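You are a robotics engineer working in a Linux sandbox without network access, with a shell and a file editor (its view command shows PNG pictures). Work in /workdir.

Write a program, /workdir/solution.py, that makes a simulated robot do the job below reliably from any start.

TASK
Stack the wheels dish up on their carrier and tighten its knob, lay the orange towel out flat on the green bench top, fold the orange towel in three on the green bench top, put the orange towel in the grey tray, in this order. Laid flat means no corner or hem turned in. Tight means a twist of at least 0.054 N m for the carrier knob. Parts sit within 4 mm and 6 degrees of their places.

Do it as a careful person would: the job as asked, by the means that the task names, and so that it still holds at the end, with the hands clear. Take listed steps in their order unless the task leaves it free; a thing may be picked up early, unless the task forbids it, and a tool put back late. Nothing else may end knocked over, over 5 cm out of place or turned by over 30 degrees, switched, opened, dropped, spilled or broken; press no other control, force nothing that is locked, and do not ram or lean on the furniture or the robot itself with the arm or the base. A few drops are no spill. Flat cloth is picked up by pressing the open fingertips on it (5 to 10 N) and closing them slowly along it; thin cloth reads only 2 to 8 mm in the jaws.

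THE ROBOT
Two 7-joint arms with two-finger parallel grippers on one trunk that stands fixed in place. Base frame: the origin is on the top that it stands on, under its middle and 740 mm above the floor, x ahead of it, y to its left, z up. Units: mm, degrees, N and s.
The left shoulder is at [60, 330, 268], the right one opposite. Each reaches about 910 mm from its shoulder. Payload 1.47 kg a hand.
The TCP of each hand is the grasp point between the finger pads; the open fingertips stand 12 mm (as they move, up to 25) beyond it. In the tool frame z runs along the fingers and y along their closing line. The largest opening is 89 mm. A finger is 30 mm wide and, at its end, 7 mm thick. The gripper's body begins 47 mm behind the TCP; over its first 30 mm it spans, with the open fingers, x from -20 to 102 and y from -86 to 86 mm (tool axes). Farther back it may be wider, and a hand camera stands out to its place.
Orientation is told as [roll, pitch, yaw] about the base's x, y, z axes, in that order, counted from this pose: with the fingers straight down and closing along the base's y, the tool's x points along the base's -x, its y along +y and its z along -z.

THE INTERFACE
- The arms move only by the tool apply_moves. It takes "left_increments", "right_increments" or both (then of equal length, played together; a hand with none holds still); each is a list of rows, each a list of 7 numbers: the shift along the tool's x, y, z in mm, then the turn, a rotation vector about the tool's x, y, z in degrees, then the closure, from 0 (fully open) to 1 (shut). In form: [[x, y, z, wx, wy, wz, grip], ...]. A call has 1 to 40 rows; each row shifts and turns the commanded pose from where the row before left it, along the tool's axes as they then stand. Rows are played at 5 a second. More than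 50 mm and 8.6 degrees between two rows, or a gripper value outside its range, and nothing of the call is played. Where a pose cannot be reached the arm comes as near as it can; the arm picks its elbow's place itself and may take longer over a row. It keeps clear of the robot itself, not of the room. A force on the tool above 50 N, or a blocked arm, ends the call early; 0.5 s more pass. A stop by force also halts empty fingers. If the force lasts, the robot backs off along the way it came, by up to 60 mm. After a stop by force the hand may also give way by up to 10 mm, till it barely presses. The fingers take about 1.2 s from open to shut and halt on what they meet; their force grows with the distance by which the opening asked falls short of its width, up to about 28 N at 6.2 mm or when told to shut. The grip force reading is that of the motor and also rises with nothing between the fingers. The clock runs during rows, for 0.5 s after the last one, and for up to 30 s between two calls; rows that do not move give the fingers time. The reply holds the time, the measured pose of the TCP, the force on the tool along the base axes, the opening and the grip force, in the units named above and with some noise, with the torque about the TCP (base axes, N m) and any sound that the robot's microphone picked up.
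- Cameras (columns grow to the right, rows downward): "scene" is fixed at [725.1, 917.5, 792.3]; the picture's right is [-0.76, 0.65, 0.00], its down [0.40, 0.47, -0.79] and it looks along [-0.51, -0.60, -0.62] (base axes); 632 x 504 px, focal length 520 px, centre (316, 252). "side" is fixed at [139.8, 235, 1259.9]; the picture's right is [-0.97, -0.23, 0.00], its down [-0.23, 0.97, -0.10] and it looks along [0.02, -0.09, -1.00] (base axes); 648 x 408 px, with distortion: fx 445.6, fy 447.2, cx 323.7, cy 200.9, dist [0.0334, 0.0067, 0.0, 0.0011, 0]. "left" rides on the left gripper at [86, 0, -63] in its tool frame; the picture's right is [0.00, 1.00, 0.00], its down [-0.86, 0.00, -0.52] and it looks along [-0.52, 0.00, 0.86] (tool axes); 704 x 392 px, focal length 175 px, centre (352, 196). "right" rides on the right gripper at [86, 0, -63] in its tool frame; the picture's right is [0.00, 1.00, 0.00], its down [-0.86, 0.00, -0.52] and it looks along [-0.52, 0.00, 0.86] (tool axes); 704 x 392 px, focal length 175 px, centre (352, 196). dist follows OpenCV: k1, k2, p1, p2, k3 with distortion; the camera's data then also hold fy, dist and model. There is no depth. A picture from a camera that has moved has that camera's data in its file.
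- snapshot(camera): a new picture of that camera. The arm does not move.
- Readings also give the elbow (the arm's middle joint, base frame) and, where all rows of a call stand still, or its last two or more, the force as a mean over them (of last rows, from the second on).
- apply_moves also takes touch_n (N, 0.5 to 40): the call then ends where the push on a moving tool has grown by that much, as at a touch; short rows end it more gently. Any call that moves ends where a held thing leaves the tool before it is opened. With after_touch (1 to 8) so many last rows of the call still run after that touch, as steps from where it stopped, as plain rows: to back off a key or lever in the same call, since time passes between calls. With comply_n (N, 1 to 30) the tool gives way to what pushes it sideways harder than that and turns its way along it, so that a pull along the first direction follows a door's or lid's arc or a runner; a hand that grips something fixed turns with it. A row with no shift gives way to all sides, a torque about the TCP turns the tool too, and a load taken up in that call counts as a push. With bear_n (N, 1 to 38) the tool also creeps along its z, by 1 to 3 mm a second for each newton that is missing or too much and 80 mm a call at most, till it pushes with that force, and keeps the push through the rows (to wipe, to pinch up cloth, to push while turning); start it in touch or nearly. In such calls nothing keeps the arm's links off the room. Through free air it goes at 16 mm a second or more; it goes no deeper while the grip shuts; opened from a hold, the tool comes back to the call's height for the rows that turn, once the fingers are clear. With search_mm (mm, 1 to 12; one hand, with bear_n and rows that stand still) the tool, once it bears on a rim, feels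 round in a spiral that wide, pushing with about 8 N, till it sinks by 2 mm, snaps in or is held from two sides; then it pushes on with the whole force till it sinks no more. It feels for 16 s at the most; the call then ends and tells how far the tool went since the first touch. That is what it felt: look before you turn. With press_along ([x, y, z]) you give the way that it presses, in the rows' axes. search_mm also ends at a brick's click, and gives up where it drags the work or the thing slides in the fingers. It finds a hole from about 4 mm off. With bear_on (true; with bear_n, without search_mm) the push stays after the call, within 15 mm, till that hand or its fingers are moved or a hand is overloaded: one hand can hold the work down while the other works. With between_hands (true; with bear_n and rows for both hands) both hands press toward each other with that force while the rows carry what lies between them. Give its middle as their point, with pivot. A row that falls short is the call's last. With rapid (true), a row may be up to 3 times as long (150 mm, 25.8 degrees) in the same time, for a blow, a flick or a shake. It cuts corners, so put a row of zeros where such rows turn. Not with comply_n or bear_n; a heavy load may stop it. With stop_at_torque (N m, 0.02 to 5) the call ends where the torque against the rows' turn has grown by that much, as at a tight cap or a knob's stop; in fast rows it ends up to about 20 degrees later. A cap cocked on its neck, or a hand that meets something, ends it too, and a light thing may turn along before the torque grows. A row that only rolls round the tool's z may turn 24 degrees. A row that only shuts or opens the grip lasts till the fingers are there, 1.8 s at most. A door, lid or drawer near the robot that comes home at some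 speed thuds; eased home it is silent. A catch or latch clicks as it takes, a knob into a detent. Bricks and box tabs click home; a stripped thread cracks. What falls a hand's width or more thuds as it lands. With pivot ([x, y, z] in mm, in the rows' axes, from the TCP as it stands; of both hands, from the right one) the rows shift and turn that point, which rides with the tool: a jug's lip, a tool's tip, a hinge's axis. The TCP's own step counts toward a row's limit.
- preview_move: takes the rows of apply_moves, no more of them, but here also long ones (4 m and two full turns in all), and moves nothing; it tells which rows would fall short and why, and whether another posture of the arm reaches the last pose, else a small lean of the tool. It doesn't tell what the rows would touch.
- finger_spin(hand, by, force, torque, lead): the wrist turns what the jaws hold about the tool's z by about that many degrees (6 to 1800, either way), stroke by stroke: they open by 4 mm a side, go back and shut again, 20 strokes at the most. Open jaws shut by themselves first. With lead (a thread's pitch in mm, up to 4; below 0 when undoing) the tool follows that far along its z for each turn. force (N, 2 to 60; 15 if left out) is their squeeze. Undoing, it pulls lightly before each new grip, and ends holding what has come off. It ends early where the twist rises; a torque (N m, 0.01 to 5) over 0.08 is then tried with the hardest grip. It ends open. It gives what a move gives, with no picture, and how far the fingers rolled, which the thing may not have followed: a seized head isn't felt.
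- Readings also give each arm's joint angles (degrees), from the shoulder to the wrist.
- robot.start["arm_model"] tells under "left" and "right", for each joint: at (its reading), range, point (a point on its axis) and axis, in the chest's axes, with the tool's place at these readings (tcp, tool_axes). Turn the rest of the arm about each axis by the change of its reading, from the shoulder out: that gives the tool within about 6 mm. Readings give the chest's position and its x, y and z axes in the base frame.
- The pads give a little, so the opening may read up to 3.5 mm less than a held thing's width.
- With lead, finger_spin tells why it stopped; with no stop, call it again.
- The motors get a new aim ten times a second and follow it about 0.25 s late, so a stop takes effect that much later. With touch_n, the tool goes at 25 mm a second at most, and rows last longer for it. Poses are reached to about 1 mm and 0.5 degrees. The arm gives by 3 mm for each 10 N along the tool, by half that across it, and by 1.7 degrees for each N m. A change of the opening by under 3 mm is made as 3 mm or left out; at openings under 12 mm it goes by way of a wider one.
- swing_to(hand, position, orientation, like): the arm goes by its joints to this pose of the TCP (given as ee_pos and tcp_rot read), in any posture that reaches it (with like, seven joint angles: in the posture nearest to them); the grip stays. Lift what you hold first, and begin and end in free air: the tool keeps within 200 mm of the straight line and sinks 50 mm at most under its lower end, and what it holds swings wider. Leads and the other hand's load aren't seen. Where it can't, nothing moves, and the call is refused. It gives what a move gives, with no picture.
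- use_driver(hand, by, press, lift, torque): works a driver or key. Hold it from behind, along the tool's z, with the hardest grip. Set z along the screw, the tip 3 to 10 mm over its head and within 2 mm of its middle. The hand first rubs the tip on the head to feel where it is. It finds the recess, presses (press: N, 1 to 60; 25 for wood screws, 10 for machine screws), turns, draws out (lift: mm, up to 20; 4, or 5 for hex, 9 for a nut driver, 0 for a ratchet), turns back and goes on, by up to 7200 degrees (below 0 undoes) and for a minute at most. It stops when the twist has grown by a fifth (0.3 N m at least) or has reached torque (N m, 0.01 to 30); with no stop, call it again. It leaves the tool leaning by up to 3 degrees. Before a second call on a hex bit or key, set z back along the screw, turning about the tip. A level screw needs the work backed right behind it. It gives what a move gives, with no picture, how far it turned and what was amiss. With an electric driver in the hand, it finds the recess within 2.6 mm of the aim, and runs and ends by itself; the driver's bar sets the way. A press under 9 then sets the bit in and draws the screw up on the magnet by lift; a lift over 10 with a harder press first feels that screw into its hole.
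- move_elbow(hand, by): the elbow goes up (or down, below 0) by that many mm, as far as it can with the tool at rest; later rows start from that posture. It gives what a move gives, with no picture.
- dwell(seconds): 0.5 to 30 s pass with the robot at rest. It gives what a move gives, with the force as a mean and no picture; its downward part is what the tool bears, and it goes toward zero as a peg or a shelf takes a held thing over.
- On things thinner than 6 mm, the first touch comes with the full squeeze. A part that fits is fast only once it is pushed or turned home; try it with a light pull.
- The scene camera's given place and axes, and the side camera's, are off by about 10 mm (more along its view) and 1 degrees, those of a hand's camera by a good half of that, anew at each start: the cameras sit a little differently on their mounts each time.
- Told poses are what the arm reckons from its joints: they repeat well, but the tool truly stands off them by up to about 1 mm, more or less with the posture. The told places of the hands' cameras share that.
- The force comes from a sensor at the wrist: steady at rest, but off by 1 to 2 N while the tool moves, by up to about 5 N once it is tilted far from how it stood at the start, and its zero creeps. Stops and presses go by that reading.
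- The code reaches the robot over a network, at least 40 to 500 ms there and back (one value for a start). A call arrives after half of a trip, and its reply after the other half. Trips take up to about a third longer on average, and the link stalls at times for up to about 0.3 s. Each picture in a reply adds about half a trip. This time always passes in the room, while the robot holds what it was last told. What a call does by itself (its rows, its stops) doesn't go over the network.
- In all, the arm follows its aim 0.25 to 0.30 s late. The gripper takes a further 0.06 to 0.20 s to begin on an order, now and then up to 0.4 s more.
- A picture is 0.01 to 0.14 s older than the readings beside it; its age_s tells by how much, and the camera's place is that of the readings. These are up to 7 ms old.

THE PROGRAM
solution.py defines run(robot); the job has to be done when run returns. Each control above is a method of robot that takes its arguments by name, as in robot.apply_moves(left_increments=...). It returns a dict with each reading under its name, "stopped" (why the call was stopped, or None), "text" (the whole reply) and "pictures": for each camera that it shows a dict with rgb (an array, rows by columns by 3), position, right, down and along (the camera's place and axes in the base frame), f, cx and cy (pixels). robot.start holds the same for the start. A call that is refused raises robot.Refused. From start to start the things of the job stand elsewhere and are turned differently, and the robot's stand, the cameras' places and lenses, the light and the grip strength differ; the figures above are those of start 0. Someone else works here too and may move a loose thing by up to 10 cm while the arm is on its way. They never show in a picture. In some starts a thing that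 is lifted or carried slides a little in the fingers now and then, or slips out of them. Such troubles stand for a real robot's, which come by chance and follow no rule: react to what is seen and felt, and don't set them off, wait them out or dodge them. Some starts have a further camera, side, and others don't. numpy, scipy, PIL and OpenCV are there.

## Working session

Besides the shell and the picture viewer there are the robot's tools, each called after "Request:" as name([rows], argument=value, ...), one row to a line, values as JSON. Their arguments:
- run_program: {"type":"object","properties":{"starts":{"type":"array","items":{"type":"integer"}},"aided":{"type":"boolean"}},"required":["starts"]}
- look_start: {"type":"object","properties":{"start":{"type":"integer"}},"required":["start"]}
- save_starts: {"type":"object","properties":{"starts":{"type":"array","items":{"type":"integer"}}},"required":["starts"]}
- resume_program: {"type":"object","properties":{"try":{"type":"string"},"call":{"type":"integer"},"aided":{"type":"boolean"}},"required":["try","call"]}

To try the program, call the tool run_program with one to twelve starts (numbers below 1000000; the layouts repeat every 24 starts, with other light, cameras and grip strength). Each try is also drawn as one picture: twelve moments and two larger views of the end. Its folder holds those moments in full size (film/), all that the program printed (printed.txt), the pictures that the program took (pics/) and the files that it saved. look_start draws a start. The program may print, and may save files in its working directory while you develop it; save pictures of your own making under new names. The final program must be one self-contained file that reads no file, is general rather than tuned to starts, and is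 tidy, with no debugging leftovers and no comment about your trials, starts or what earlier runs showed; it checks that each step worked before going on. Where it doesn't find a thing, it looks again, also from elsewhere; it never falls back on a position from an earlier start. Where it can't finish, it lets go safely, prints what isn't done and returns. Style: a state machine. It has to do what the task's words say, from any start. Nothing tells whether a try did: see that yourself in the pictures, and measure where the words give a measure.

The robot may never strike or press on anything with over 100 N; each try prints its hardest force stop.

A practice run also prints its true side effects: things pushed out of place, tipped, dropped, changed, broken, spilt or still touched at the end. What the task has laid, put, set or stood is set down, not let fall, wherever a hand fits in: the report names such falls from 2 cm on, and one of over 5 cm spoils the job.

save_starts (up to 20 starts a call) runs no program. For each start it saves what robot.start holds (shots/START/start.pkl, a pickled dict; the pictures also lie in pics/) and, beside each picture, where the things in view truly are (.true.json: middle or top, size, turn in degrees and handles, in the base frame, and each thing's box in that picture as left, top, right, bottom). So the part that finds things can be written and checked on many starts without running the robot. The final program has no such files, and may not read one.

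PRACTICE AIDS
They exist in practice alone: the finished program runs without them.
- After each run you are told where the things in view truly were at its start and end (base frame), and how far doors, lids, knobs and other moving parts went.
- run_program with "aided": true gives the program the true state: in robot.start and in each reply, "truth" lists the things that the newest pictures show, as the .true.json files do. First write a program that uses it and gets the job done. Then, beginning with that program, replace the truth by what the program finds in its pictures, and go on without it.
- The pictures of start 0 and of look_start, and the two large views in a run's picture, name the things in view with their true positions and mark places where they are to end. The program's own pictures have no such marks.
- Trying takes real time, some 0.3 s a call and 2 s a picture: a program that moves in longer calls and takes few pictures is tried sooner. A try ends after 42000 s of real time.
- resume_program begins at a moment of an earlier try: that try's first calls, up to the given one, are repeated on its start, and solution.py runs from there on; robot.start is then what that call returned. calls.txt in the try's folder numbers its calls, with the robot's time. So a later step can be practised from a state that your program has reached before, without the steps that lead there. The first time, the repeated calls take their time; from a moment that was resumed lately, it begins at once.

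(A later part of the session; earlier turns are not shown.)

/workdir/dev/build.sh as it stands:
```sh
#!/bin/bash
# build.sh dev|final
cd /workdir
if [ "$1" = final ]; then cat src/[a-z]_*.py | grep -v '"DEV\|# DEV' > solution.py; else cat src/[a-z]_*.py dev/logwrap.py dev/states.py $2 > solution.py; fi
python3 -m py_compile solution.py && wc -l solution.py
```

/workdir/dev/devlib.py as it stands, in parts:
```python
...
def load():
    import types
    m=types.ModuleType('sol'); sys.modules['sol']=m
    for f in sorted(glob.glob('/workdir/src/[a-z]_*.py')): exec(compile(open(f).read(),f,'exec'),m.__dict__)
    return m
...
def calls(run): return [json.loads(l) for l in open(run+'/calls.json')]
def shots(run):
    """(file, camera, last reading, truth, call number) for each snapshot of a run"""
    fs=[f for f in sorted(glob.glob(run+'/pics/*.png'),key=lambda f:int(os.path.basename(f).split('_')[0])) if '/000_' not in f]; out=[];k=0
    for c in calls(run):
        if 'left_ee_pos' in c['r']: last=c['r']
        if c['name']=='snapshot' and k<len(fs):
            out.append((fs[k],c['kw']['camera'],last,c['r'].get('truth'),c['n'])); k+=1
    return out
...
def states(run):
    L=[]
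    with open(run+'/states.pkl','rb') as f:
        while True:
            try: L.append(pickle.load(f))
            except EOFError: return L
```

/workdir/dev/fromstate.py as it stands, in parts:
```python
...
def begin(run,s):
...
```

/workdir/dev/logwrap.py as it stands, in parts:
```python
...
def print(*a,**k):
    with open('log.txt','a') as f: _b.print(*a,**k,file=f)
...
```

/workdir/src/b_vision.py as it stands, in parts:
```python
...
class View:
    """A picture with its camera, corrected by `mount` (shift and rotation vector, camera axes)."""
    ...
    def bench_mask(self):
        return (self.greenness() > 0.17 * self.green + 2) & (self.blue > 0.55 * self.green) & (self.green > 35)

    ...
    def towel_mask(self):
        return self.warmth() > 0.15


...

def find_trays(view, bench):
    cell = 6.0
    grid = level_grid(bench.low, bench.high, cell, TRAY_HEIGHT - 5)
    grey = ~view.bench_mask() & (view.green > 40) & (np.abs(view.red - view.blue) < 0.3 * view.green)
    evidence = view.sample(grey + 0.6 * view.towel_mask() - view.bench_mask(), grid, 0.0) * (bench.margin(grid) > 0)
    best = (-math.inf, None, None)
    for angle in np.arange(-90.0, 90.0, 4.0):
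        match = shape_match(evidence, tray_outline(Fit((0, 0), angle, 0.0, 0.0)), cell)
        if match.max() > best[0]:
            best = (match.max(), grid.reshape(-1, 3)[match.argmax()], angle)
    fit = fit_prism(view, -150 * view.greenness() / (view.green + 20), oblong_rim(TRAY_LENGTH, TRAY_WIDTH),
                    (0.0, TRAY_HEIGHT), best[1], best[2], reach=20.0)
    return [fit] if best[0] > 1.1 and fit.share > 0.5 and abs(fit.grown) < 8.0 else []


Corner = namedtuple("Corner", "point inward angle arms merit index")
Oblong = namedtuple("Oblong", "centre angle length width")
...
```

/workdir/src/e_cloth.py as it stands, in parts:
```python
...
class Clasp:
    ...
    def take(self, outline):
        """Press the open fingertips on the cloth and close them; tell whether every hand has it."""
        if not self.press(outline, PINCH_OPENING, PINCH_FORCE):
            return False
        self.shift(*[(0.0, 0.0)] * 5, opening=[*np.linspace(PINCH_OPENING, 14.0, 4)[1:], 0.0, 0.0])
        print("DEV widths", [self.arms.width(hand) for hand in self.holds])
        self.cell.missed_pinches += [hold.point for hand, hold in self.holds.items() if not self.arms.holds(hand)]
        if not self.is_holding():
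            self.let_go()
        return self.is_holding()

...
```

```bash
cd /workdir; python3 dev/tale.py 031 202 | fold -w 200; python3 dev/stows.py 031 2>&1 | tail -20; ls runs/031_start202 | head; cat dev/stows.py
```

```text
202 @323.5 36 |#148 {LIFT_TOWEL: stopped in row 5 (left hand): the held thing left the tool} s0 65 |#163 s120 55 |#201 s225 96 (7) d45 97 (-1) FOLD#265 47 261x238 |#277 one s0 44 |#290 s253 71 |#316 s
234 {LAY_TOWEL: there is no room for the elbow} 30 |#351 s327 44 |#371 one s0 35 |#385 s265 81 |#400 miss 81 |#408 s296 82 |#421 s312 92 (11) |#439 s218 92 (23) d45 96 (3) FOLD#476 33 265x118 SC#497 w
7.6 w7.1 STOW#510 {CHECK_TRAY: the tray is not where it was} 34 268x129 SC#531 w6.7 w6.3 STOW#539 tray-moved 264x125 33 {Not done: lay the towel out flat}
031_192 tw 30.0 side -1.0 tail [-113.   43.] head [119.  13.] skew -7 maxy 90 top 32.0 tray [0. 0.]
031_193 tw -25.0 side 1.0 tail [-118.   11.] head [110.  -0.] skew -3 maxy 69 top 33.0 tray [ 1. -0.]
031_194 tw -25.0 side -1.0 tail [-100.  -19.] head [122.  -2.] skew 4 maxy 68 top 31.0 tray [0. 0.]
031_195 tw 20.0 side 1.0 tail [-124.    6.] head [114.  -4.] skew -2 maxy 63 top 26.0 tray [24.  2.]
031_197 tw -20.0 side -1.0 tail [-133.   17.] head [113.  -1.] skew -4 maxy 70 top 27.0 tray [16. -4.]
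031_198 tw 20.0 side -1.0 tail [-129.  -15.] head [109.  -5.] skew 2 maxy 63 top 26.0 tray [0. 0.]
031_199 tw 20.0 side 1.0 tail [-111.   15.] head [129.  -9.] skew -6 maxy 90 top 30.0 tray [ 2. -0.]
031_199 tw 20.0 side 1.0 tail [-131.    0.] head [108.  -5.] skew -1 maxy 57 top 38.0 tray [0. 0.]
031_200 tw -20.0 side 1.0 tail [-128.   47.] head [112.  -3.] skew -12 maxy 79 top 29.0 tray [0. 0.]
031_201 tw 10.0 side 1.0 tail [-97.   5.] head [138. -11.] skew -4 maxy 63 top 41.0 tray [0. 0.]
031_202 tw 20.0 side -1.0 tail [-137.   -0.] head [111.   0.] skew 0 maxy 56 top 29.0 tray [1. 1.]
031_202 tw -20.0 side -1.0 tail [-142.   28.] head [ 93. -10.] skew -9 maxy 66 top 36.0 tray [0. 0.]
calls.json
calls.txt
film
film.png
log.txt
pics
printed.txt
solution.py
states.pkl
import sys; sys.path.insert(0,'/workdir/dev')
from devlib import *
m=load()
for run in sorted(sum((glob.glob('/workdir/runs/%s*'%r) for r in sys.argv[1:]),[])):
    if not os.path.exists(run+'/states.pkl'): continue
    S=states(run); C=calls(run)
    def truth(n,name,back=False):
        for c in (C[::-1] if back else C):
            if (c['n']<=n if back else c['n']>n):
                t=[t for t in c['r'].get('truth') or [] if t['name']==name and 'centre' in t or t['name']==name and 'own_corners' in t]
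                if t: return t[0]
    for s,nx in zip(S,S[1:]):
        if s['state']=='STOW_TOWEL' and nx['state']=='CHECK_TRAY':
            sc=nx['towel']['clasp'][2]; way=sc['ways_tried'][1][-1][1]; tw=m.SCOOPS[(nx['towel']['scoops'][1]-1)%5][0]
            t=truth(nx['n'],'orange towel'); tr=truth(nx['n'],'grey tray'); t0=truth(s['n'],'grey tray',True)
            P=m.turned(np.array(t['own_corners'])[:,:2]-tr['centre'][:2],-(way+m.wrap(tr['yaw']+90-way,180)))
            o=np.argsort(P[:,0]); tail,head=P[o[:2]],P[o[2:]]
            print(run[-12:].replace('start',''),'tw',tw,'side',sc['side'][1],'tail',tail.mean(0).round(),'head',head.mean(0).round(),'skew %.0f'%m.bearing(head.mean(0)-tail.mean(0)),'maxy %.0f'%np.abs(P[:,1]).max(),'top',t['top_z'],'tray',m.turned(np.subtract(tr['centre'],t0['centre'])[:2],-way).round())
```

```bash
cd /workdir; cat > dev/traypath.py <<'E'
import sys; sys.path.insert(0,'/workdir/dev')
from devlib import *
run='/workdir/runs/'+sys.argv[1]; last=None
for c in calls(run):
    t=[t for t in c['r'].get('truth') or [] if t['name']==(sys.argv[2] if len(sys.argv)>2 else 'grey tray') and 'centre' in t]
    if t:
        p=np.array([*t[0]['centre'][:2],t[0].get('yaw',0)])
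        if last is None or np.abs(p-last).max()>2: print(c['n'],p.round(),'since',lastn if last is not None else None); last=p
        lastn=c['n']
E
python3 dev/traypath.py 031_start202; python3 dev/rs.py 031_start202 | tail -3 | cut -c1-900; grep -n "tray" runs/031_start202/log.txt | cut -c1-250
```

```text
0 [ 308. -615.  111.] since None
536 [ 354. -612.  113.] since 535
SURVEY#0 CHECK_CARRIER#25 PICK_PART#27 BRING_OVER_ROD#34 THREAD_WHEEL#37 CHECK_CARRIER#42 PICK_PART#44 BRING_OVER_ROD#51 THREAD_WHEEL#54 CHECK_CARRIER#59 PICK_PART#61 BRING_OVER_ROD#68 THREAD_WHEEL#71 CHECK_CARRIER#76 PICK_PART#78 PICK_PART#80 BRING_OVER_ROD#87 THREAD_WHEEL#90 CHECK_CARRIER#100 PICK_PART#102 BRING_OVER_ROD#109 START_KNOB#112 TIGHTEN_KNOB#141 CHECK_CARRIER#144 CHECK_TOWEL#146 LIFT_TOWEL#148 LAY_TOWEL#155 CHECK_TOWEL#161 LIFT_TOWEL#163 LAY_TOWEL#179 CHECK_TOWEL#198 LIFT_TOWEL#201 LAY_TOWEL#220 CHECK_TOWEL#238 SMOOTH_TOWEL#248 CHECK_TOWEL#258 FOLD_TOWEL#265 CHECK_TOWEL#274 LIFT_TOWEL#277 LAY_TOWEL#285 CHECK_TOWEL#288 LIFT_TOWEL#290 LAY_TOWEL#299 CHECK_TOWEL#309 LIFT_TOWEL#316 LAY_TOWEL#326 FREE_HANDS#332 SURVEY#341 CHECK_TOWEL#349 LIFT_TOWEL#351 LAY_TOWEL#361 CHECK_TOWEL#367 LIFT_TOWEL#371 LAY_TOWEL#376 CHECK_TOWEL#381 LIFT_TOWEL#385 LAY_TOWEL#395 CHECK_TOWEL#397 LIFT_TOWEL
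250:CHECK_TRAY: the tray is not where it was
265:DEV tray moved Fit(centre=array([ 304.44321113, -614.30948622]), angle=np.float64(20.961285454847566), grown=np.float64(-3.5362478978289436), share=np.float64(1.0)) Fit(centre=array([ 353.27223945, -611.15225998]), angle=np.float64(22.34952293057
```

```bash
cd /workdir; python3 dev/show.py 031_start202 532 537 lr | cut -c1-200; python3 dev/sn.py 031_start202:518; cat dev/sn.py; cat dev/devlib.py
```

```text
532 t=1470 apply_ right=8 rapid=True |r [212.3 -663.0 83.4] [-3 -0 92] w65.9 F[0.7 0.1 0.5] Tz0.01 g0  
533 snap camera=right  
534 t=1474 apply_ right=8 |r [214.0 -661.9 25.2] [-3 0 92] w65.9 F[0.9 1.3 3.0] Tz-0.02 g0  
535 t=1475 apply_ right=1 |r [213.6 -661.9 24.7] [-3 0 92] w66.8 F[0.1 2.4 7.0] Tz-0.03 g2  
536 t=1479 apply_ right=15 |r [240.7 -661.7 30.5] [-8 0 92] w6.7 F[-0.3 0.0 3.7] Tz0.03 g14  
537 t=1481 apply_ right=5 |r [264.3 -652.3 94.9] [-8 0 92] w6.3 F[0.9 -0.1 0.6] Tz0.03 g13  
/workdir/runs/031_start202/pics/581_right.png
"""sn.py RUN_startS:call ... : those snapshots side by side (tmp/b.png)"""
import sys; sys.path.insert(0,'/workdir/dev')
from devlib import *
ims=[]
for a in sys.argv[1:]:
    run,n=a.split(':'); f,cam,last,tr,n=[x for x in shots('/workdir/runs/'+run) if x[4]>=int(n)][0]
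    im=cv2.imread(f); cv2.putText(im,f'{run} #{n} {cam}',(4,14),0,.5,(255,255,255)); ims.append(im); print(f)
cv2.imwrite('/workdir/tmp/b.png',grid(ims,2))
import sys,glob,json,os,pickle,numpy as np,cv2
np.set_printoptions(precision=1,suppress=True,linewidth=200)
def load():
    import types
    m=types.ModuleType('sol'); sys.modules['sol']=m
    for f in sorted(glob.glob('/workdir/src/[a-z]_*.py')): exec(compile(open(f).read(),f,'exec'),m.__dict__)
    return m
def pic(f):
    d=json.load(open(f[:-4]+'.json')); d={k:(np.array(v) if isinstance(v,list) else v) for k,v in d.items()}; d['rgb']=cv2.imread(f)[:,:,::-1].copy(); return d
def calls(run): return [json.loads(l) for l in open(run+'/calls.json')]
def shots(run):
    """(file, camera, last reading, truth, call number) for each snapshot of a run"""
    fs=[f for f in sorted(glob.glob(run+'/pics/*.png'),key=lambda f:int(os.path.basename(f).split('_')[0])) if '/000_' not in f]; out=[];k=0
    for c in calls(run):
        if 'left_ee_pos' in c['r']: last=c['r']
        if c['name']=='snapshot' and k<len(fs):
            out.append((fs[k],c['kw']['camera'],last,c['r'].get('truth'),c['n'])); k+=1
    return out
def layout(s):
    th={}
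    for f in glob.glob(f'/workdir/shots/{s}/pics/*.true.json'):
        for t in json.load(open(f))['things']:
            t.pop('box',None); th[json.dumps(t)]=t
    return list(th.values())
def grid(ims,cols):
    H=max(i.shape[0] for i in ims);W=max(i.shape[1] for i in ims)
    M=np.zeros((-(-len(ims)//cols)*H,cols*W,3),np.uint8)
    for k,i in enumerate(ims): M[k//cols*H:k//cols*H+i.shape[0],k%cols*W:k%cols*W+i.shape[1]]=i
    return M
def states(run):
    L=[]
    with open(run+'/states.pkl','rb') as f:
        while True:
            try: L.append(pickle.load(f))
            except EOFError: return L
```

View /workdir/tmp/b.png

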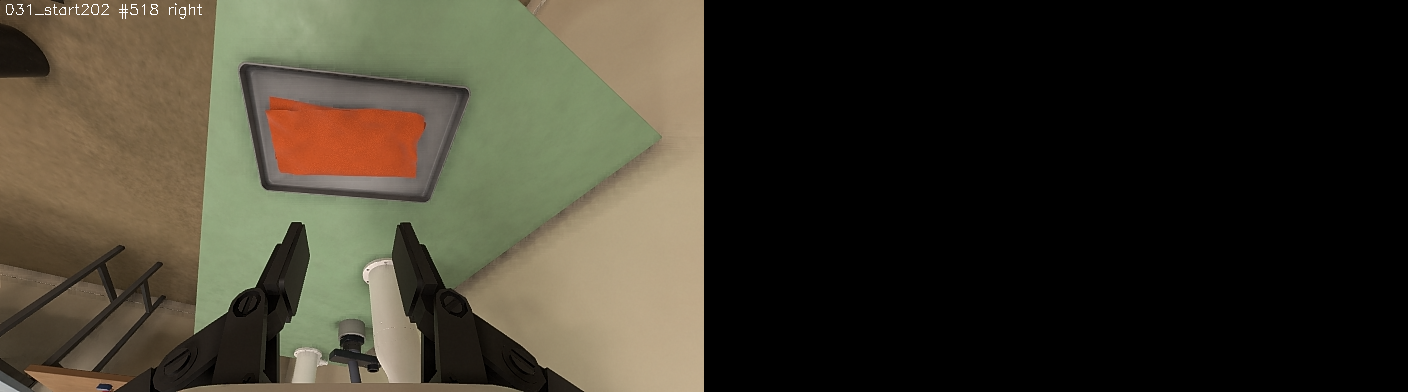

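```bash
cd /workdir; cat dev/fromstate.py | head -40; cat > tmp/tr.py <<'E'
import sys; sys.path.insert(0,'/workdir/dev')
from devlib import *
m=load()
exec(open('/workdir/dev/fromstate.py').read().split('if __name__')[0]) if False else None
E
sed -n 95,150p src/b_vision.py
```

```text
"""fromstate.py STATE steps RUN...: kinematic dry run from the last saved state of that name"""
import sys; sys.path.insert(0,'/workdir/dev')
from fakebot import *
exec(open('/workdir/dev/states.py').read().split('_step=Job.step')[0],S.__dict__)
def begin(run,s):
    C=calls(run); r=[c['r'] for c in C if c['n']<=s['n'] and 'left_ee_pos' in c['r']][-1]
    start={**r,'arm_model':C[0]['r'].get('arm_model') or json.load(open('/workdir/dev/mounts.json'))['model']}
    class R: pass
    R.start=start; R.Refused=RuntimeError; job=S.Job(R); state=S._restore(job,s); c=job.cell
    F=Fake(c,start); F.w={h:min(c.arms.opening[h],88.9) for h in S.HANDS}; c.robot=c.arms.robot=job.robot=F; F.poly=np.array([[0,0],[1,0],[0,1.]])
    F.gap,F.j4=999,0; ik=F.ik
    def watch(h,null=0):
        ik(h,null); P,A=F.L[h].frames(F.q[h])[:2]; a=-S.SIDE[h]*A[3,0]
        F.gap=min(F.gap,P[3,0]+min(140-30*abs(a),154-85*a)); F.j4=max(F.j4,F.q[h][3])
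    F.ik=watch
    return job,state,F
if __name__=='__main__':
  for run in sorted(sum((glob.glob('/workdir/runs/'+g) for g in sys.argv[3:]),[])):
    if not os.path.exists(run+"/states.pkl"): continue
    ss=[s for s in states(run) if s['state']==sys.argv[1]]
    if not ss: continue
    job,state,F=begin(run,ss[0]); log=[]; job.towel.clasp and setattr(job.towel.clasp,"ways_tried",[]); S.print=lambda *a:log.append(' '.join(map(str,a)).replace('DEV ',''))
    for k in range(int(sys.argv[2])):
        F.state=state.name; h=getattr(job.towel.clasp,'hand','right'); state=job.step(state); log.append('lean %s'%job.cell.arms.aim[h][4:].round())
    print(run[-12:],state.name,'gap %.0f J4 %.0f el %d'%(F.gap,F.j4,getattr(F,'el',0)),' | '.join(log),F.warn or '')


Fit = namedtuple("Fit", "centre angle grown share")


def round_rim(radius):
    normals = compass(np.arange(0.0, 360.0, 4.0))
    return radius * normals, normals


def oblong_rim(long_side, short_side):
    points, normals = [], []
    for angle in (0.0, 90.0, 180.0, 270.0):
        for t in np.linspace(-0.85, 0.85, 22):
            points.append((compass(angle) + t * compass(angle + 90)) * [long_side / 2, short_side / 2])
            normals.append(compass(angle))
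    return np.array(points), np.array(normals)


def fit_prism(view, feature, rim, heights, centre, angle=0.0, reach=8.0):
    """Fit the silhouette of an upright prism to where `feature` falls off most steeply outward."""
    centre, grown, share = np.array(centre[:2], float), 0.0, 0.0
    for span in (reach, reach / 2, 0.0):
        arms, normals = turned(rim[0], angle), turned(rim[1], angle)
        facing = ((view.position[:2] - centre - arms) * normals).sum(1) > 0
        points = np.column_stack([centre + arms, np.where(facing, *heights)])
        outward = np.column_stack([normals, np.zeros(len(normals))])
        per_mm = np.maximum(length(view.project(points + outward) - view.project(points)), 0.1)
        offsets = np.maximum(span, 2.5 / per_mm)[:, None] * np.linspace(-1, 1, 41)
        profile = view.sample(feature, points[:, None] + offsets[..., None] * outward[:, None])
        fall = np.nan_to_num(profile[:, :-4] - profile[:, 4:]).clip(0)
        steepest = fall.argmax(1)
        near = np.abs(offsets[:, 2:-2] - offsets[np.arange(len(fall)), steepest + 2][:, None]) * per_mm[:, None] < 2.0
        mass = (fall - 0.5 * fall.max(1, keepdims=True)).clip(0) * near + 1e-9
        found = (mass * offsets[:, 2:-2]).sum(1) / mass.sum(1)
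        slope = fall.max(1) / ((offsets[:, 4] - offsets[:, 0]) * per_mm)
        clear = slope > max(0.3 * np.percentile(slope, 75), 2.5)
        if clear.sum() < 12:
            return Fit(centre, angle, grown, 0.0)
        lever = np.radians(arms[:, 0] * normals[:, 1] - arms[:, 1] * normals[:, 0])
        terms = np.column_stack([normals, lever, np.ones(len(normals))])
        change, scale = np.zeros(4), np.maximum(0.5, 0.6 / per_mm)
        for softness in (8.0, 4.0, 2.0, 1.0, 1.0, 1.0):
            weights = clear / scale ** 2 / (1 + ((found - terms @ change) / (softness * scale)) ** 2) ** 2
            prior = np.diag([1e-6, 1e-6, 1e-6, 0.02 * weights.sum() + 1e-6])
            change = np.linalg.solve(terms.T * weights @ terms + prior, terms.T * weights @ found)
        centre, angle, grown = centre + change[:2], angle + change[2], change[3]
        share = np.mean(clear & (np.abs(found - terms @ change) < 1.6 * scale))
    return Fit(centre, angle, grown, share)


def fit_hub(view, centre, z=HUB_HEIGHT):
    return fit_prism(view, view.red + view.green - 1.5 * view.blue, round_rim(HUB_RADIUS), (z, z), centre, reach=6.0)


def fit_knob(view, centre, z=0.0):
```

```bash
cd /workdir; cat > dev/trays.py <<'E'
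"""trays.py RUN...: the tray finder's scores on the pictures of CHECK_TRAY"""
import sys; sys.path.insert(0,'/workdir/dev')
from fromstate import *
import inspect
src=open('/workdir/src/b_vision.py').read(); src=src[src.index('def find_trays'):src.index('Corner = namedtuple')]
exec(src.replace('def find_trays','def raw').replace('    return [fit] if','    return best[0],fit\n    return [fit] if'),S.__dict__)
for run in sorted(sum((glob.glob('/workdir/runs/'+g) for g in sys.argv[1:]),[])):
    if not os.path.exists(run+"/states.pkl"): continue
    for s in states(run):
        if s['state']!='CHECK_TRAY': continue
        job,state,F=begin(run,s); f,cam,last,tr,n=[x for x in shots(run) if x[4]>=s['n']][0]
        v=S.View(pic(f),job.cell.hand_eye.mount[cam]); b,fit=S.raw(v,job.cell.bench); t=[t for t in tr or [] if t['name']=='grey tray']
        print(run[-12:],n,round(b,2),fit.centre,round(fit.angle),round(fit.grown,1),round(fit.share,2),t and t[0]['centre'],job.cell.tray.centre)
E
python3 dev/trays.py '031*' '023*' 2>&1 | tail -30
```

```text
Traceback (most recent call last):
  File "/workdir/dev/trays.py", line 13, in <module>
    print(run[-12:],n,round(b,2),fit.centre,round(fit.angle),round(fit.grown,1),round(fit.share,2),t and t[0]['centre'],job.cell.tray.centre)
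                                                                                                         ~~~~^^^^^^^^^^
KeyError: 'centre'
```

```bash
cd /workdir; sed -i "s/t and t\[0\]\['centre'\]/t and t[0].get('centre')/" dev/trays.py; python3 dev/trays.py '031*' '023*' 2>&1 | tail -30
```

```text
023_start102 255 1.71 [ 210.9 -566.9] 14 -1.2 1.0 None [ 223.6 -554.7]
023_start104 379 1.65 [ 332.8 -365.4] -7 -1.5 1.0 None [ 332.5 -366.8]
023_start104 401 1.69 [ 335.4 -382.7] -5 -1.5 1.0 None [ 332.8 -365.4]
023_start104 432 1.56 [ 284.6 -384. ] -6 -1.5 0.88 None [ 282.7 -385.9]
023_start105 268 1.65 [ 303.6 -458.6] -12 -1.4 0.94 None [ 303.2 -460.5]
023_start106 245 1.73 [ 296.5 -625.6] 22 -1.2 1.0 None [ 308.3 -616.3]
023_start109 291 1.61 [ 334.2 -504.9] -11 -0.4 0.97 None [ 334.  -503.8]
023_start115 324 1.68 [ 271.8 -529. ] 5 -1.0 1.0 None [ 246.2 -521.1]
/023_start97 298 1.61 [ 215.8 -521.9] 8 -0.6 0.91 None [ 206.6 -525.3]
031_start192 714 1.72 [ 320.4 -248.1] 27 -0.9 0.99 None [ 320.4 -248.1]
031_start193 596 1.59 [ 207.5 -527. ] 8 -1.1 1.0 None [ 206.3 -524.6]
031_start194 266 1.67 [ 219.2 -612.5] -19 -1.9 0.93 None [ 219.9 -615. ]
031_start195 251 1.64 [ 307.9 -563.9] -20 -1.0 1.0 None [ 285.9 -556.9]
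031_start197 299 1.58 [ 341.4 -218.5] -12 -1.1 0.97 None [ 326.5 -212.7]
031_start198 324 1.66 [ 223. -555.] 14 -1.3 0.98 None [ 222.9 -554.9]
031_start199 447 1.71 [ 318.1 -447.3] 27 -1.6 1.0 None [ 316.7 -447.7]
031_start199 657 1.74 [ 317.6 -447.1] 27 -1.4 1.0 None [ 317.7 -446.7]
031_start200 271 1.6 [ 332.6 -364.5] -8 -1.2 1.0 None [ 334.  -366.6]
031_start201 479 1.7 [ 302.1 -460.1] -12 -1.1 1.0 None [ 302.4 -461.2]
031_start202 518 1.03 [ 306.1 -617.8] 21 -1.5 1.0 None [ 307.5 -615.9]
031_start202 546 1.62 [ 353.  -613.3] 22 -1.4 0.94 None [ 353.3 -611.2]
```

```bash
cd /workdir; sed -n 1,94p src/b_vision.py; cat > tmp/m.py <<'E'
import sys; sys.path.insert(0,'/workdir/dev')
from fromstate import *
run='/workdir/runs/031_start202'; s=[s for s in states(run) if s['state']=='CHECK_TRAY'][0]
job,state,F=begin(run,s); f,cam,last,tr,n=[x for x in shots(run) if x[4]>=s['n']][0]
v=S.View(pic(f),job.cell.hand_eye.mount[cam]); grey = ~v.bench_mask() & (v.green > 40) & (np.abs(v.red - v.blue) < 0.3 * v.green)
cv2.imwrite('/workdir/tmp/b.png',np.dstack([grey,v.bench_mask(),v.towel_mask()]).astype(np.uint8)*255); print(job.cell.bench.low,job.cell.bench.high)
E
python3 tmp/m.py
```

```text
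# ------------------------------------------------------------------------------------ vision

BENCH_TINT = np.array([0.83, 1.0, 0.78], np.float32)  # red, green and blue, under neutral light


def balanced(image):
    """The image without its camera's colour cast, going by the green bench top."""
    pixels = image[::3, ::3].reshape(-1, 3)
    tints = pixels[pixels[:, 1] > 50.0] / pixels[pixels[:, 1] > 50.0, 1:2]
    bench = tints[(np.abs(tints[:, 0] * tints[:, 2] - 0.62) < 0.16) & (tints[:, 0] < 1.08)]
    return image * BENCH_TINT / np.median(bench, axis=0) if len(bench) > 600 else image


class View:
    """A picture with its camera, corrected by `mount` (shift and rotation vector, camera axes)."""

    def __init__(self, picture, mount=np.zeros(6)):
        self.picture = picture
        self.position, self.axes = mounted(*told_place(picture), mount)
        self.focal = np.array([picture["f"], picture.get("fy", picture["f"])])
        self.middle = np.array([picture["cx"], picture["cy"]]) - 0.5
        image = cv2.GaussianBlur(np.asarray(picture["rgb"], np.float32), (0, 0), 0.7)
        self.red, self.green, self.blue = cv2.split(balanced(image))

    def project(self, points):
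        local = (points - self.position) @ self.axes
        return self.middle + self.focal * local[..., :2] / np.maximum(local[..., 2:], 1.0)

    def on_plane(self, pixels, z):
        """Where the rays through these pixels meet the level z, in plan."""
        flat = (np.asarray(pixels, float) - self.middle) / self.focal
        rays = flat @ self.axes[:, :2].T + self.axes[:, 2]
        return self.position[:2] + rays[..., :2] * (z - self.position[2]) / np.minimum(rays[..., 2:], -1e-3)

    def sample(self, image, points, outside=np.nan):
        pixels = np.clip(self.project(points), -1e4, 1e4).astype(np.float32)
        grid = pixels.reshape(pixels.shape[0], -1, 2)
        values = cv2.remap(np.asarray(image, np.float32), grid, None, cv2.INTER_LINEAR, borderValue=outside)
        return values.reshape(pixels.shape[:-1])

    def shows(self, points):
        """Whether the points lie within the picture and clear of the hand's own fingers."""
        column, row = np.moveaxis(self.project(points), -1, 0)
        aside, below = np.abs(column - self.middle[0]) / self.focal[0], (row - self.middle[1]) / self.focal[1]
        inside = (np.minimum(column, row) > 2) & (column < self.red.shape[1] - 3) & (row < self.red.shape[0] - 3)
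        return inside & ((below < 0.24) | (aside > 0.45 + below))

    def is_above(self, points):
        """Whether the camera looks down on the points steeply enough to place them well."""
        return length(points[..., :2] - self.position[:2]) < 1.7 * self.position[2]

    def greenness(self):
        return np.clip(np.minimum(2 * self.green - self.red - self.blue, 5 * (self.green - self.red)), 0, None)

    def warmth(self):
        return (self.red - self.green - 0.6 * np.maximum(self.green - self.blue, 0)) / (self.red + 15)

    def bench_mask(self):
        return (self.greenness() > 0.17 * self.green + 2) & (self.blue > 0.55 * self.green) & (self.green > 35)

    def hub_mask(self):
        return (self.blue < 0.72 * self.green - 8) & (self.green > 0.8 * self.red) & (self.green < 1.1 * self.red)

    def knob_mask(self):
        return (self.warmth() > 0.28) & (self.green - self.blue < 0.16 * (self.red - self.blue))

    def dark_mask(self):
        return ~self.bench_mask() & ~self.towel_mask() & (self.green < 135)

    def towel_mask(self):
        return self.warmth() > 0.15


def told_place(picture):
    axes = np.column_stack([picture["right"], picture["down"], picture["along"]])
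    return np.array(picture["position"], float), axes


def mounted(position, axes, mount):
    return position + axes @ mount[:3], axes @ Rotation.from_rotvec(mount[3:], degrees=True).as_matrix()


def blobs(mask, least):
    """The pixels (column, row) of each patch of the mask, the largest first."""
    _, labels, stats, _ = cv2.connectedComponentsWithStats(mask.astype(np.uint8))
    sizes = stats[1:, cv2.CC_STAT_AREA]
    return [np.argwhere(labels == index + 1)[:, ::-1] for index in np.argsort(-sizes)[:20] if sizes[index] >= least]


def level_grid(low, high, cell, z):
    x, y = np.meshgrid(np.arange(low[0], high[0], cell), np.arange(low[1], high[1], cell))
    return np.stack([x, y, np.full_like(x, z)], -1)
[-185.  -646.1] [560.5 438.1]
```

View /workdir/tmp/b.png

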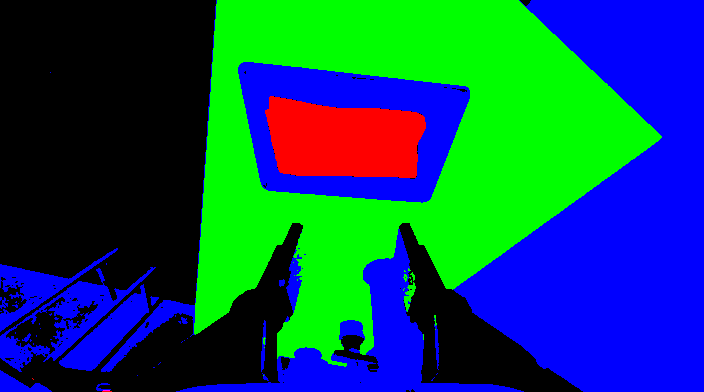

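```bash
cd /workdir; sed -n 150,228p src/b_vision.py; cat > tmp/m.py <<'E'
import sys; sys.path.insert(0,'/workdir/dev')
from fromstate import *
for run in sorted(glob.glob('/workdir/runs/031*')):
    out=[]
    for s in states(run):
        b=s['cell']['bench'] if 'cell' in s else None
        if b and b[0]!='v' or b and b[1] is not None:
            try: t=(tuple(np.round(b[2]['low'][1])),tuple(np.round(b[2]['high'][1])))
            except Exception as e: t=str(b)[:100]
            if not out or out[-1]!=t: out.append(t)
    print(run[-8:],[[int(x) for p in t for x in p] if not isinstance(t,str) else t for t in out])
E
python3 tmp/m.py
```

```text
def fit_knob(view, centre, z=0.0):
    heights = (z + KNOB_NECK, z + KNOB_HEIGHT)
    return fit_prism(view, view.red - view.green, round_rim(KNOB_RADIUS), heights, centre, reach=6.0)


def fit_foot(view, centre):
    return fit_prism(view, -view.green - 2 * view.greenness(), round_rim(FOOT_RADIUS), (0.0, FOOT_HEIGHT), centre)


class Bench:
    """The outline of the green top, as far as the views show it."""

    def __init__(self, views):
        below = []
        for view in views:
            for patch in blobs(view.bench_mask(), 1500):
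                points = view.on_plane(patch, 0.0)
                below.append(points[view.is_above(points)])
        if sum(map(len, below)) < 1500:
            raise Setback("the bench top is not in view")
        points = np.concatenate(below).astype(np.float32)
        self.corners = cv2.convexHull(points)[:, 0].astype(float)
        self.inward = turned(unit(np.roll(self.corners, -1, 0) - self.corners), 90.0)
        self.low, self.high = self.corners.min(0), self.corners.max(0)

    def margin(self, points):
        """How far inside the outline the points lie."""
        return (points[..., :2] @ self.inward.T - (self.corners * self.inward).sum(1)).min(-1)


def ring_share(view, mask, centre, radius, z):
    """How much of a level circle the mask covers."""
    ring = centre + round_rim(radius)[0]
    return view.sample(mask, np.column_stack([ring, np.full(len(ring), z)]), 0.0).mean()


def find_hubs(view, bench, z=HUB_HEIGHT):
    """Fits of the yellow hubs at this level."""
    fits = []
    for patch in blobs(view.hub_mask(), 25):
        points = view.on_plane(patch, z)
        centre = (points.min(0) + points.max(0)) / 2
        if bench.margin(centre) > -10 and 28 < np.ptp(points, axis=0).max() < 65:
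            fit = fit_hub(view, centre, z)
            if fit.share > 0.6 and -2.5 < fit.grown < 3.4 and all(length(fit.centre - f.centre) > 30 for f in fits):
                fits.append(fit)
    return fits


def patch_middle(mask, near):
    """The pixel in the middle of the mask's patch around the given pixel; NaN where there is none."""
    whole = cv2.morphologyEx(mask.astype(np.uint8), cv2.MORPH_OPEN, np.ones((2, 2)))
    moments = [cv2.moments(cv2.convexHull(patch.astype(np.float32))) for patch in blobs(whole, 150)]
    middles = [np.array([m["m10"], m["m01"]]) / m["m00"] for m in moments if m["m00"] > 0]
    return next((middle for middle in middles if length(middle - near) < 25.0), np.full(2, np.nan))


def find_knobs(view, bench):
    fits = []
    for patch in blobs(view.knob_mask(), 15):
        points = view.on_plane(patch, KNOB_HEIGHT - 4.0)
        if bench.margin(points.mean(0)) > -10 and 18 < np.ptp(points, axis=0).max() < 75:
            fit = fit_knob(view, points.mean(0))
            red = ring_share(view, view.knob_mask(), fit.centre, 8.0, KNOB_HEIGHT - 4.0)
            on_hub = ring_share(view, view.hub_mask(), fit.centre, 24.0, KNOB_HEIGHT)
            if fit.share > 0.45 and -4.5 < fit.grown < 2.5 and red > 0.7 and on_hub < 0.3:
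                fits.append(fit)
    return fits


def wheel_topple(view, centre):
    """By how many quarter turns a wheel is off dish up: the dish is bright, its hollow back is shaded."""
    yellow = view.red + view.green - 2 * view.blue
    rim = max(ring_share(view, yellow, centre, radius, HUB_HEIGHT) for radius in (20.0, 21.0, 22.0, 23.0))
    return 0 if ring_share(view, yellow, centre, 15.0, HUB_HEIGHT) > 0.83 * rim else 2


def knob_topple(view, centre):
    """By how many quarter turns the knob is off upright, going by where its bore lies in a slanting view."""
start192 ["('V', None)", [-184, -572, 543, 738]]
start193 ["('V', None)", [-183, -871, 544, 439]]
start194 ["('V', None)", [-183, -869, 542, 433]]
start195 ["('V', None)", [-187, -870, 540, 433]]
start196 ["('V', None)", [-185, -870, 542, 433], [-184, -653, 543, 439], [-161, -887, 541, 431]]
start197 ["('V', None)", [-186, -570, 540, 733]]
start198 ["('V', None)", [-185, -868, 541, 435]]
start199 ["('V', None)", [-185, -770, 545, 531], [-188, -647, 541, 530], [-164, -771, 547, 536]]
start200 ["('V', None)", [-183, -670, 545, 631]]
start201 ["('V', None)", [-191, -771, 542, 532], [-197, -654, 541, 531]]
start202 ["('V', None)", [-180, -868, 541, 433], [-185, -646, 560, 438], [-164, -870, 540, 431]]
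start203 ["('V', None)", [-187, -868, 540, 433], [-192, -651, 541, 438], [-166, -877, 540, 430], [-182, -869, 540, 432], [-190, -654, 545, 438], [-169, -874, 540, 431], [-167, -914, 540, 430], [-183, -868, 540, 431]]
```

```bash
cd /workdir; for r in runs/031_start*; do echo -n "${r: -3}: "; grep -E "DEV (widths|FOLD_TOWEL)" $r/log.txt | sed -E 's/DEV FOLD_TOWEL.*/F/; s/DEV widths //; s/[][ ]//g' | tr '\n' ' '; echo; done | cut -c1-330
```

```text
192: 2.5,2.8 11.5,2.8 2.8,4.3 12.1 1.2,2.8 3.7,2.8 2.8 2.8,3.1 8.1,1.6 4.0,4.3 4.3,4.0 3.1,3.1 3.1,0.9 2.5,11.2 4.3,3.1 2.8,3.7 2.8,1.9 F 2.5,2.8 
193: 2.7,3.1 3.7,3.7 3.7,6.5 2.7,2.7 2.7,2.7 2.7,2.7 2.7,2.7 F 2.7,2.7 
194: 2.4,2.8 F 2.4,2.8 
195: 4.3,2.9 3.2,2.9 F 2.9,2.5 
196: 3.5,4.4 2.9,2.9 2.9,2.9 3.5,2.9 2.4,3.3 3.3,3.5 3.5,2.9 F 3.3,2.9 3.5 6.8,4.4 2.9,3.5 2.9,2.9 2.4,2.9 2.9,4.4 2.4,2.9 2.9,2.9 3.5,2.9 6.4,3.3 0.4 5.9,6.8 2.4,5.9 
197: 5.1,2.9 2.9,2.9 F 2.9,2.9 
198: 5.3,2.9 2.9,2.9 F 2.4,2.4 
199: 2.9,3.1 2.9,5.7 2.9,0.0 2.9,2.3 2.9,3.1 2.9,2.9 F 2.9,2.9 2.3,2.3 2.9 3.9,3.6 2.9 2.3,2.3 2.1,2.9 3.1,3.9 3.6,3.6 2.9,3.6 F 2.9,2.3 
200: 3.5,2.9 3.2,3.2 F 2.9,2.6 
201: 4.8,2.8 2.8,2.8 F 2.8,2.8 
202: 1.3,2.7 2.7,2.7 2.1,4.4 F 2.7,1.3 2.7 2.7,3.6 2.1,3.6 4.0,6.3 4.4 6.3,2.3 6.3,0.0 4.4,2.7 3.1,2.3 2.7,8.0 F 2.3,3.1 
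203: 6.5,2.9 2.9,2.5 F 2.5,2.9 4.0,2.9 2.5 3.2,7.2 3.2,7.2 3.2,2.9 2.9,2.9 2.9,2.9 10.4,3.2 2.9,11.6 4.4,12.7 3.2 3.6,2.5 2.9 6.1 3.2,2.5 4.4,4.0 6.8,2.5 4.0 2.9,3.2 2.5,10.1 2.5,2.9 
```

```bash
cd /workdir; python3 dev/tale.py 031 192 193 196 199 201 203 | fold -w 230
```

```text
192 @362.2 34 |#177 s270 80 |#194 s220 {LAY_TOWEL: stopped in row 5 (left hand): the held thing left the tool;} s0 34 |#217 s195 44 |#240 one s0 54 |#250 {LIFT_TOWEL: the towel slipped out} s0 35 |#273 s158 33 |#297 one s0 49 |#30
9 s260 64 |#326 {LIFT_TOWEL: the towel slipped out} s0 55 |#341 s124 72 |#360 s273 88 (21) |#377 s197 83 |#400 miss 83 |#413 s215 90 (29) d30 91 (25) |#457 s238 93 (30) d45 94 (16) d35 94 (14) |#534 s233 88 (37) d45 93 (14) d45 94
 (10) |#591 s226 93 (14) d45 95 (9) FOLD#651 32 258x123 SC#662 w9.9 31 256x123 SC#675 w12.4 32 256x128 SC#686 w12.1 31 253x130 SC#697 w5.9 w5.3 STOW#706 266x134 34 {Not done: lay the towel out flat}
193 @263.6 31 |#156 s226 79 |#179 s242 83 |#192 s234 83 |#208 s223 97 (8) d30 99 (9) d15 99 (7) d20 99 (8) d35 99 (6) |#298 s222 95 (12) d15 98 (6) d15 97 (7) d20 98 (7) d20 99 (6) |#399 s230 96 (11) d15 99 (6) d20 99 (13) d25 100
 (6) d30 98 (6) |#497 s229 97 (10) d15 99 (6) FOLD#535 33 263x120 SC#546 w11.9 33 262x119 SC#562 w9.5 32 260x118 SC#574 w6.8 w6.5 STOW#583 262x129 33 {Not done: lay the towel out flat}
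196 {BRING_OVER_ROD: stopped in row 9 (left hand): the held thing left the } @347.4 31 |#187 s175 67 |#206 s233 94 (23) d45 96 (15) d15 96 (16) |#254 s232 96 (14) d25 98 (10) |#290 s230 94 (19) d25 97 (15) |#333 s228 96 (16) d20 9
7 (9) d30 97 (9) d45 98 (6) d35 98 (8) |#430 s229 94 (18) d35 97 (10) d35 98 (7) d25 99 (6) d25 99 (6) |#521 s226 93 (16) d15 95 (9) d25 98 (9) FOLD#580 33 269x118 SC#596 w5.3 w5.3 {SCOOP_TOWEL: a layer of the towel slipped out} 1
6 143x132 |#621 one s0 29 |#644 s261 41 |#666 s230 95 (28) d30 96 (26) |#713 s233 94 (30) d40 96 (20) d30 97 (21) |#761 s227 94 (30) d25 96 (23) d20 97 (21) |#810 s225 94 (34) d30 96 (24) d20 97 (21) |#859 s228 94 (31) d20 95 (24)
 d25 96 (23) |#915 s236 94 (28) d30 96 (23) |#951 s226 94 (29) d20 96 (24) |#992 s228 94 (26) d25 96 (23) |#1040 onemiss 96 (25) |#1053 s216 92 (26) d20 94 (24) |#1095 s222 94 (32) d25 {Not done: lay the towel out flat, fold the t
owel in three, put the tow}
199 {BRING_OVER_ROD: stopped in row 4 (left hand): the held thing left the } {BRING_OVER_ROD: stopped in row 5 (left hand): the held thing left the } @428.3 37 |#210 s204 66 |#226 s120 67 |#243 miss 70 |#256 s267 84 |#272 s221 88 
(6) d45 90 (5) d45 91 (4) d45 91 (4) d45 91 (4) |#355 s222 95 (12) d45 97 (3) d25 97 (2) FOLD#403 32 265x118 SC#417 w7.3 w6.8 STOW#430 269x159 38 38 269x159 |#449 s277 56 |#475 one s0 43 |#488 43 |#493 s127 44 |#508 one s0 49 |#51
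9 s300 40 |#541 s135 77 |#558 s189 84 |#576 s278 88 (47) |#594 s200 87 (43) d45 94 (10) FOLD#626 34 262x129 SC#636 w6.8 w6.8 STOW#648 264x134 35 {Not done: lay the towel out flat}
201 {BRING_OVER_ROD: stopped in row 12 (left hand): the held thing left the} @423.4 38 |#241 s198 89 (17) d45 92 (23) |#282 s229 97 (10) d45 98 (0) d45 98 (-2) FOLD#336 33 262x119 SC#346 w4.8 32 261x118 SC#359 w10.0 31 257x120 SC#
371 w8.8 30 256x121 SC#381 w4.0 31 258x120 SC#392 w4.4 30 248x124 SC#404 w5.2 30 249x124 SC#417 w5.2 28 248x124 SC#429 w5.6 w5.2 30 253x120 SC#441 w5.2 28 247x119 SC#453 w6.4 w6.4 STOW#464 256x128 31 {The job is done.}
203 {BRING_OVER_ROD: stopped in row 13 (left hand): the held thing left the} @339.9 42 |#172 s189 95 (11) d25 95 (11) |#221 s228 96 (12) d45 98 (2) d45 98 (1) FOLD#293 35 275x125 SC#305 w6.8 w5.1 34 270x132 SC#323 w5.1 33 268x122 
SC#335 w4.8 33 265x124 SC#347 w9.7 32 265x133 SC#358 w6.5 w4.8 28 238x152 |#370 s220 54 |#399 one s0 44 |#410 s237 47 |#447 s209 {LAY_TOWEL: there is no room for the elbow} 69 |#479 s245 66 |#505 s236 94 (47) d45 95 (30) d45 96 (2
4) |#581 s228 94 (40) d45 94 (34) |#625 s233 tray-moved 90 (58) d45 tray-moved 91 (54) |#675 s307 82 |#688 {LIFT_TOWEL: the towel slipped out} s0 39 |#705 one s0 36 |#729 s153 {LAY_TOWEL: an arm fell short} 26 |#753 {LIFT_TOWEL: t
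here is no clear way for the arm} 26 |#756 one {LIFT_TOWEL: an arm fell short with the towel} 16 |#787 {LIFT_TOWEL: the right arm fell short of its goal} 17 |#804 {LIFT_TOWEL: an arm fell short} {SURVEY: stopped in row 13 (left ha
nd): the force on the tool changed b} {SURVEY: stopped in row 3 (left hand): the force on the tool changed by} 17 |#833 one {LIFT_TOWEL: an arm fell short} 20 |#855 s308 42 |#870 s176 40 |#891 s166 40 |#915 one s0 38 |#927 s348 32
 |#943 s280 73 |#957 s103 68 {Not done: lay the towel out flat, fold the towel in three, put the tow}
```

```bash
cd /workdir; cat dev/scoops.py; python3 dev/scoops.py 031 023 2>&1 | cut -c1-200 | tail -70
```

```text
"""each scoop: true set-back of the layers at the scooped end, and the widths"""
import sys,re; sys.path.insert(0,'/workdir/dev')
from devlib import *
m=load()
for run in sorted(sum((glob.glob('/workdir/runs/%s*'%r) for r in sys.argv[1:]),[])):
    L=open(run+'/log.txt').read().split('\n'); T={}
    for c in calls(run):
        t=[t for t in c['r'].get('truth') or [] if t['name']=='orange towel']
        if t: T[c['n']]=t[0]
    out=[];k=0
    for i,l in enumerate(L):
        if l.startswith('DEV FOLD_TOWEL'): k=0; out.append('| F')
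        if l.startswith('DEV SCOOP_TOWEL'):
            n=int(l.split()[2]); blk=[]
            for x in L[i+1:]:
                if re.match(r'DEV [A-Z_]+ \d+ ',x): nxt=x.split()[1]; break
                blk.append(x)
            st=[x for x in blk if x.startswith('DEV stow')]; w=[x.split()[2] for x in blk if x.startswith('DEV scoop')]
            if not st: continue
            o=[x for x in L[:i] if x.startswith('DEV outline')][-1]; o=[float(x) for x in re.findall(r'-?\d+\.?',o)][:5]
            end=float(st[0].split()[3]); t=T[max(q for q in T if q<=n)]; C=np.array(t['own_corners']); u=(C[:,:2]-o[:2])@m.compass(end)-o[3]/2
            near=np.argsort(-u)[:2]; near=near[np.argsort(C[near,2])]
            out.append('%s%d:%d[b%.0f t%.0f]%s%s'%(st[0].split()[2][0],end%360,k%5,u[near[0]],u[near[1]],'>'.join(w),'*' if nxt=='STOW_TOWEL' else '')); k+=1
    if out: print(run[-12:].replace('start',''),' '.join(out))
023_102 | F r319:0[b-9 t1]7.0>6.7*
023_104 | F r85:0[b-4 t0]12.4 r86:1[b-7 t0]7.2>7.2* l158:2[b-8 t-7]5.9>5.9* r336:3[b-9 t-7]4.3 r345:4[b-16 t-13]7.6>5.9*
023_105 | F r90:0[b-1 t-7]7.3>6.6*
023_106 | F r310:0[b-6 t2]6.8>6.4*
023_109 | F r50:0[b1 t-3]9.1 r51:1[b-2 t-2]13.3 r50:2[b1 t-3]7.3>6.8*
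023_115 | F r55:0[b-6 t-4]12.4 r59:1[b-2 t-3]7.6>6.8*
023_121 | F r48:0[b-4 t-8]10.4 r48:1[b-2 t-9]7.1>6.9*
/023_97 | F r49:0[b-7 t-2]5.9>5.6*
031_192 | F l286:0[b-2 t-2]9.9 l286:1[b-7 t-5]12.4 l286:2[b-12 t3]12.1 l285:3[b-32 t3]5.9>5.3*
031_193 | F r53:0[b-8 t-8]11.9 r52:1[b-11 t-8]9.5 r51:2[b-8 t-8]6.8>6.5*
031_194 | F r312:0[b-15 t1]5.6>4.8 r321:1[b-17 t-10]11.6 r316:2[b-25 t-10]8.4>7.6*
031_195 | F r350:0[b-4 t1]6.8>6.5*
031_196 | F r59:0[b-13 t-2]5.3>5.3
031_197 | F l319:0[b3 t-1]6.5>4.8 l319:1[b-1 t-3]6.8>6.8*
031_198 | F r310:0[b-5 t1]7.7>7.3*
031_199 | F r87:0[b-6 t-9]7.3>6.8* | F r93:0[b-9 t-28]6.8>6.8*
031_200 | F r90:0[b-6 t-7]10.2 r91:1[b-1 t-5]7.0>7.0*
031_201 | F r91:0[b-3 t-0]4.8 r276:1[b-10 t-7]10.0 r273:2[b-11 t-6]8.8 r93:3[b2 t-0]4.0 r108:4[b2 t0]4.4 r109:0[b3 t-10]5.2 r289:1[b-8 t-7]5.2 r287:2[b-7 t-3]5.6>5.2 r100:3[b-1 t-9]5.2 r100:4[b-9 t-1]
031_202 | F | F r315:0[b-5 t-16]7.6>7.1* r202:1[b-17 t-25]6.7>6.3*
031_203 | F r54:0[b1 t-21]6.8>5.1 r54:1[b-16 t-19]5.1 r56:2[b-22 t-24]4.8 r57:3[b-35 t-21]9.7 r61:4[b-14 t-18]6.5>4.8
```

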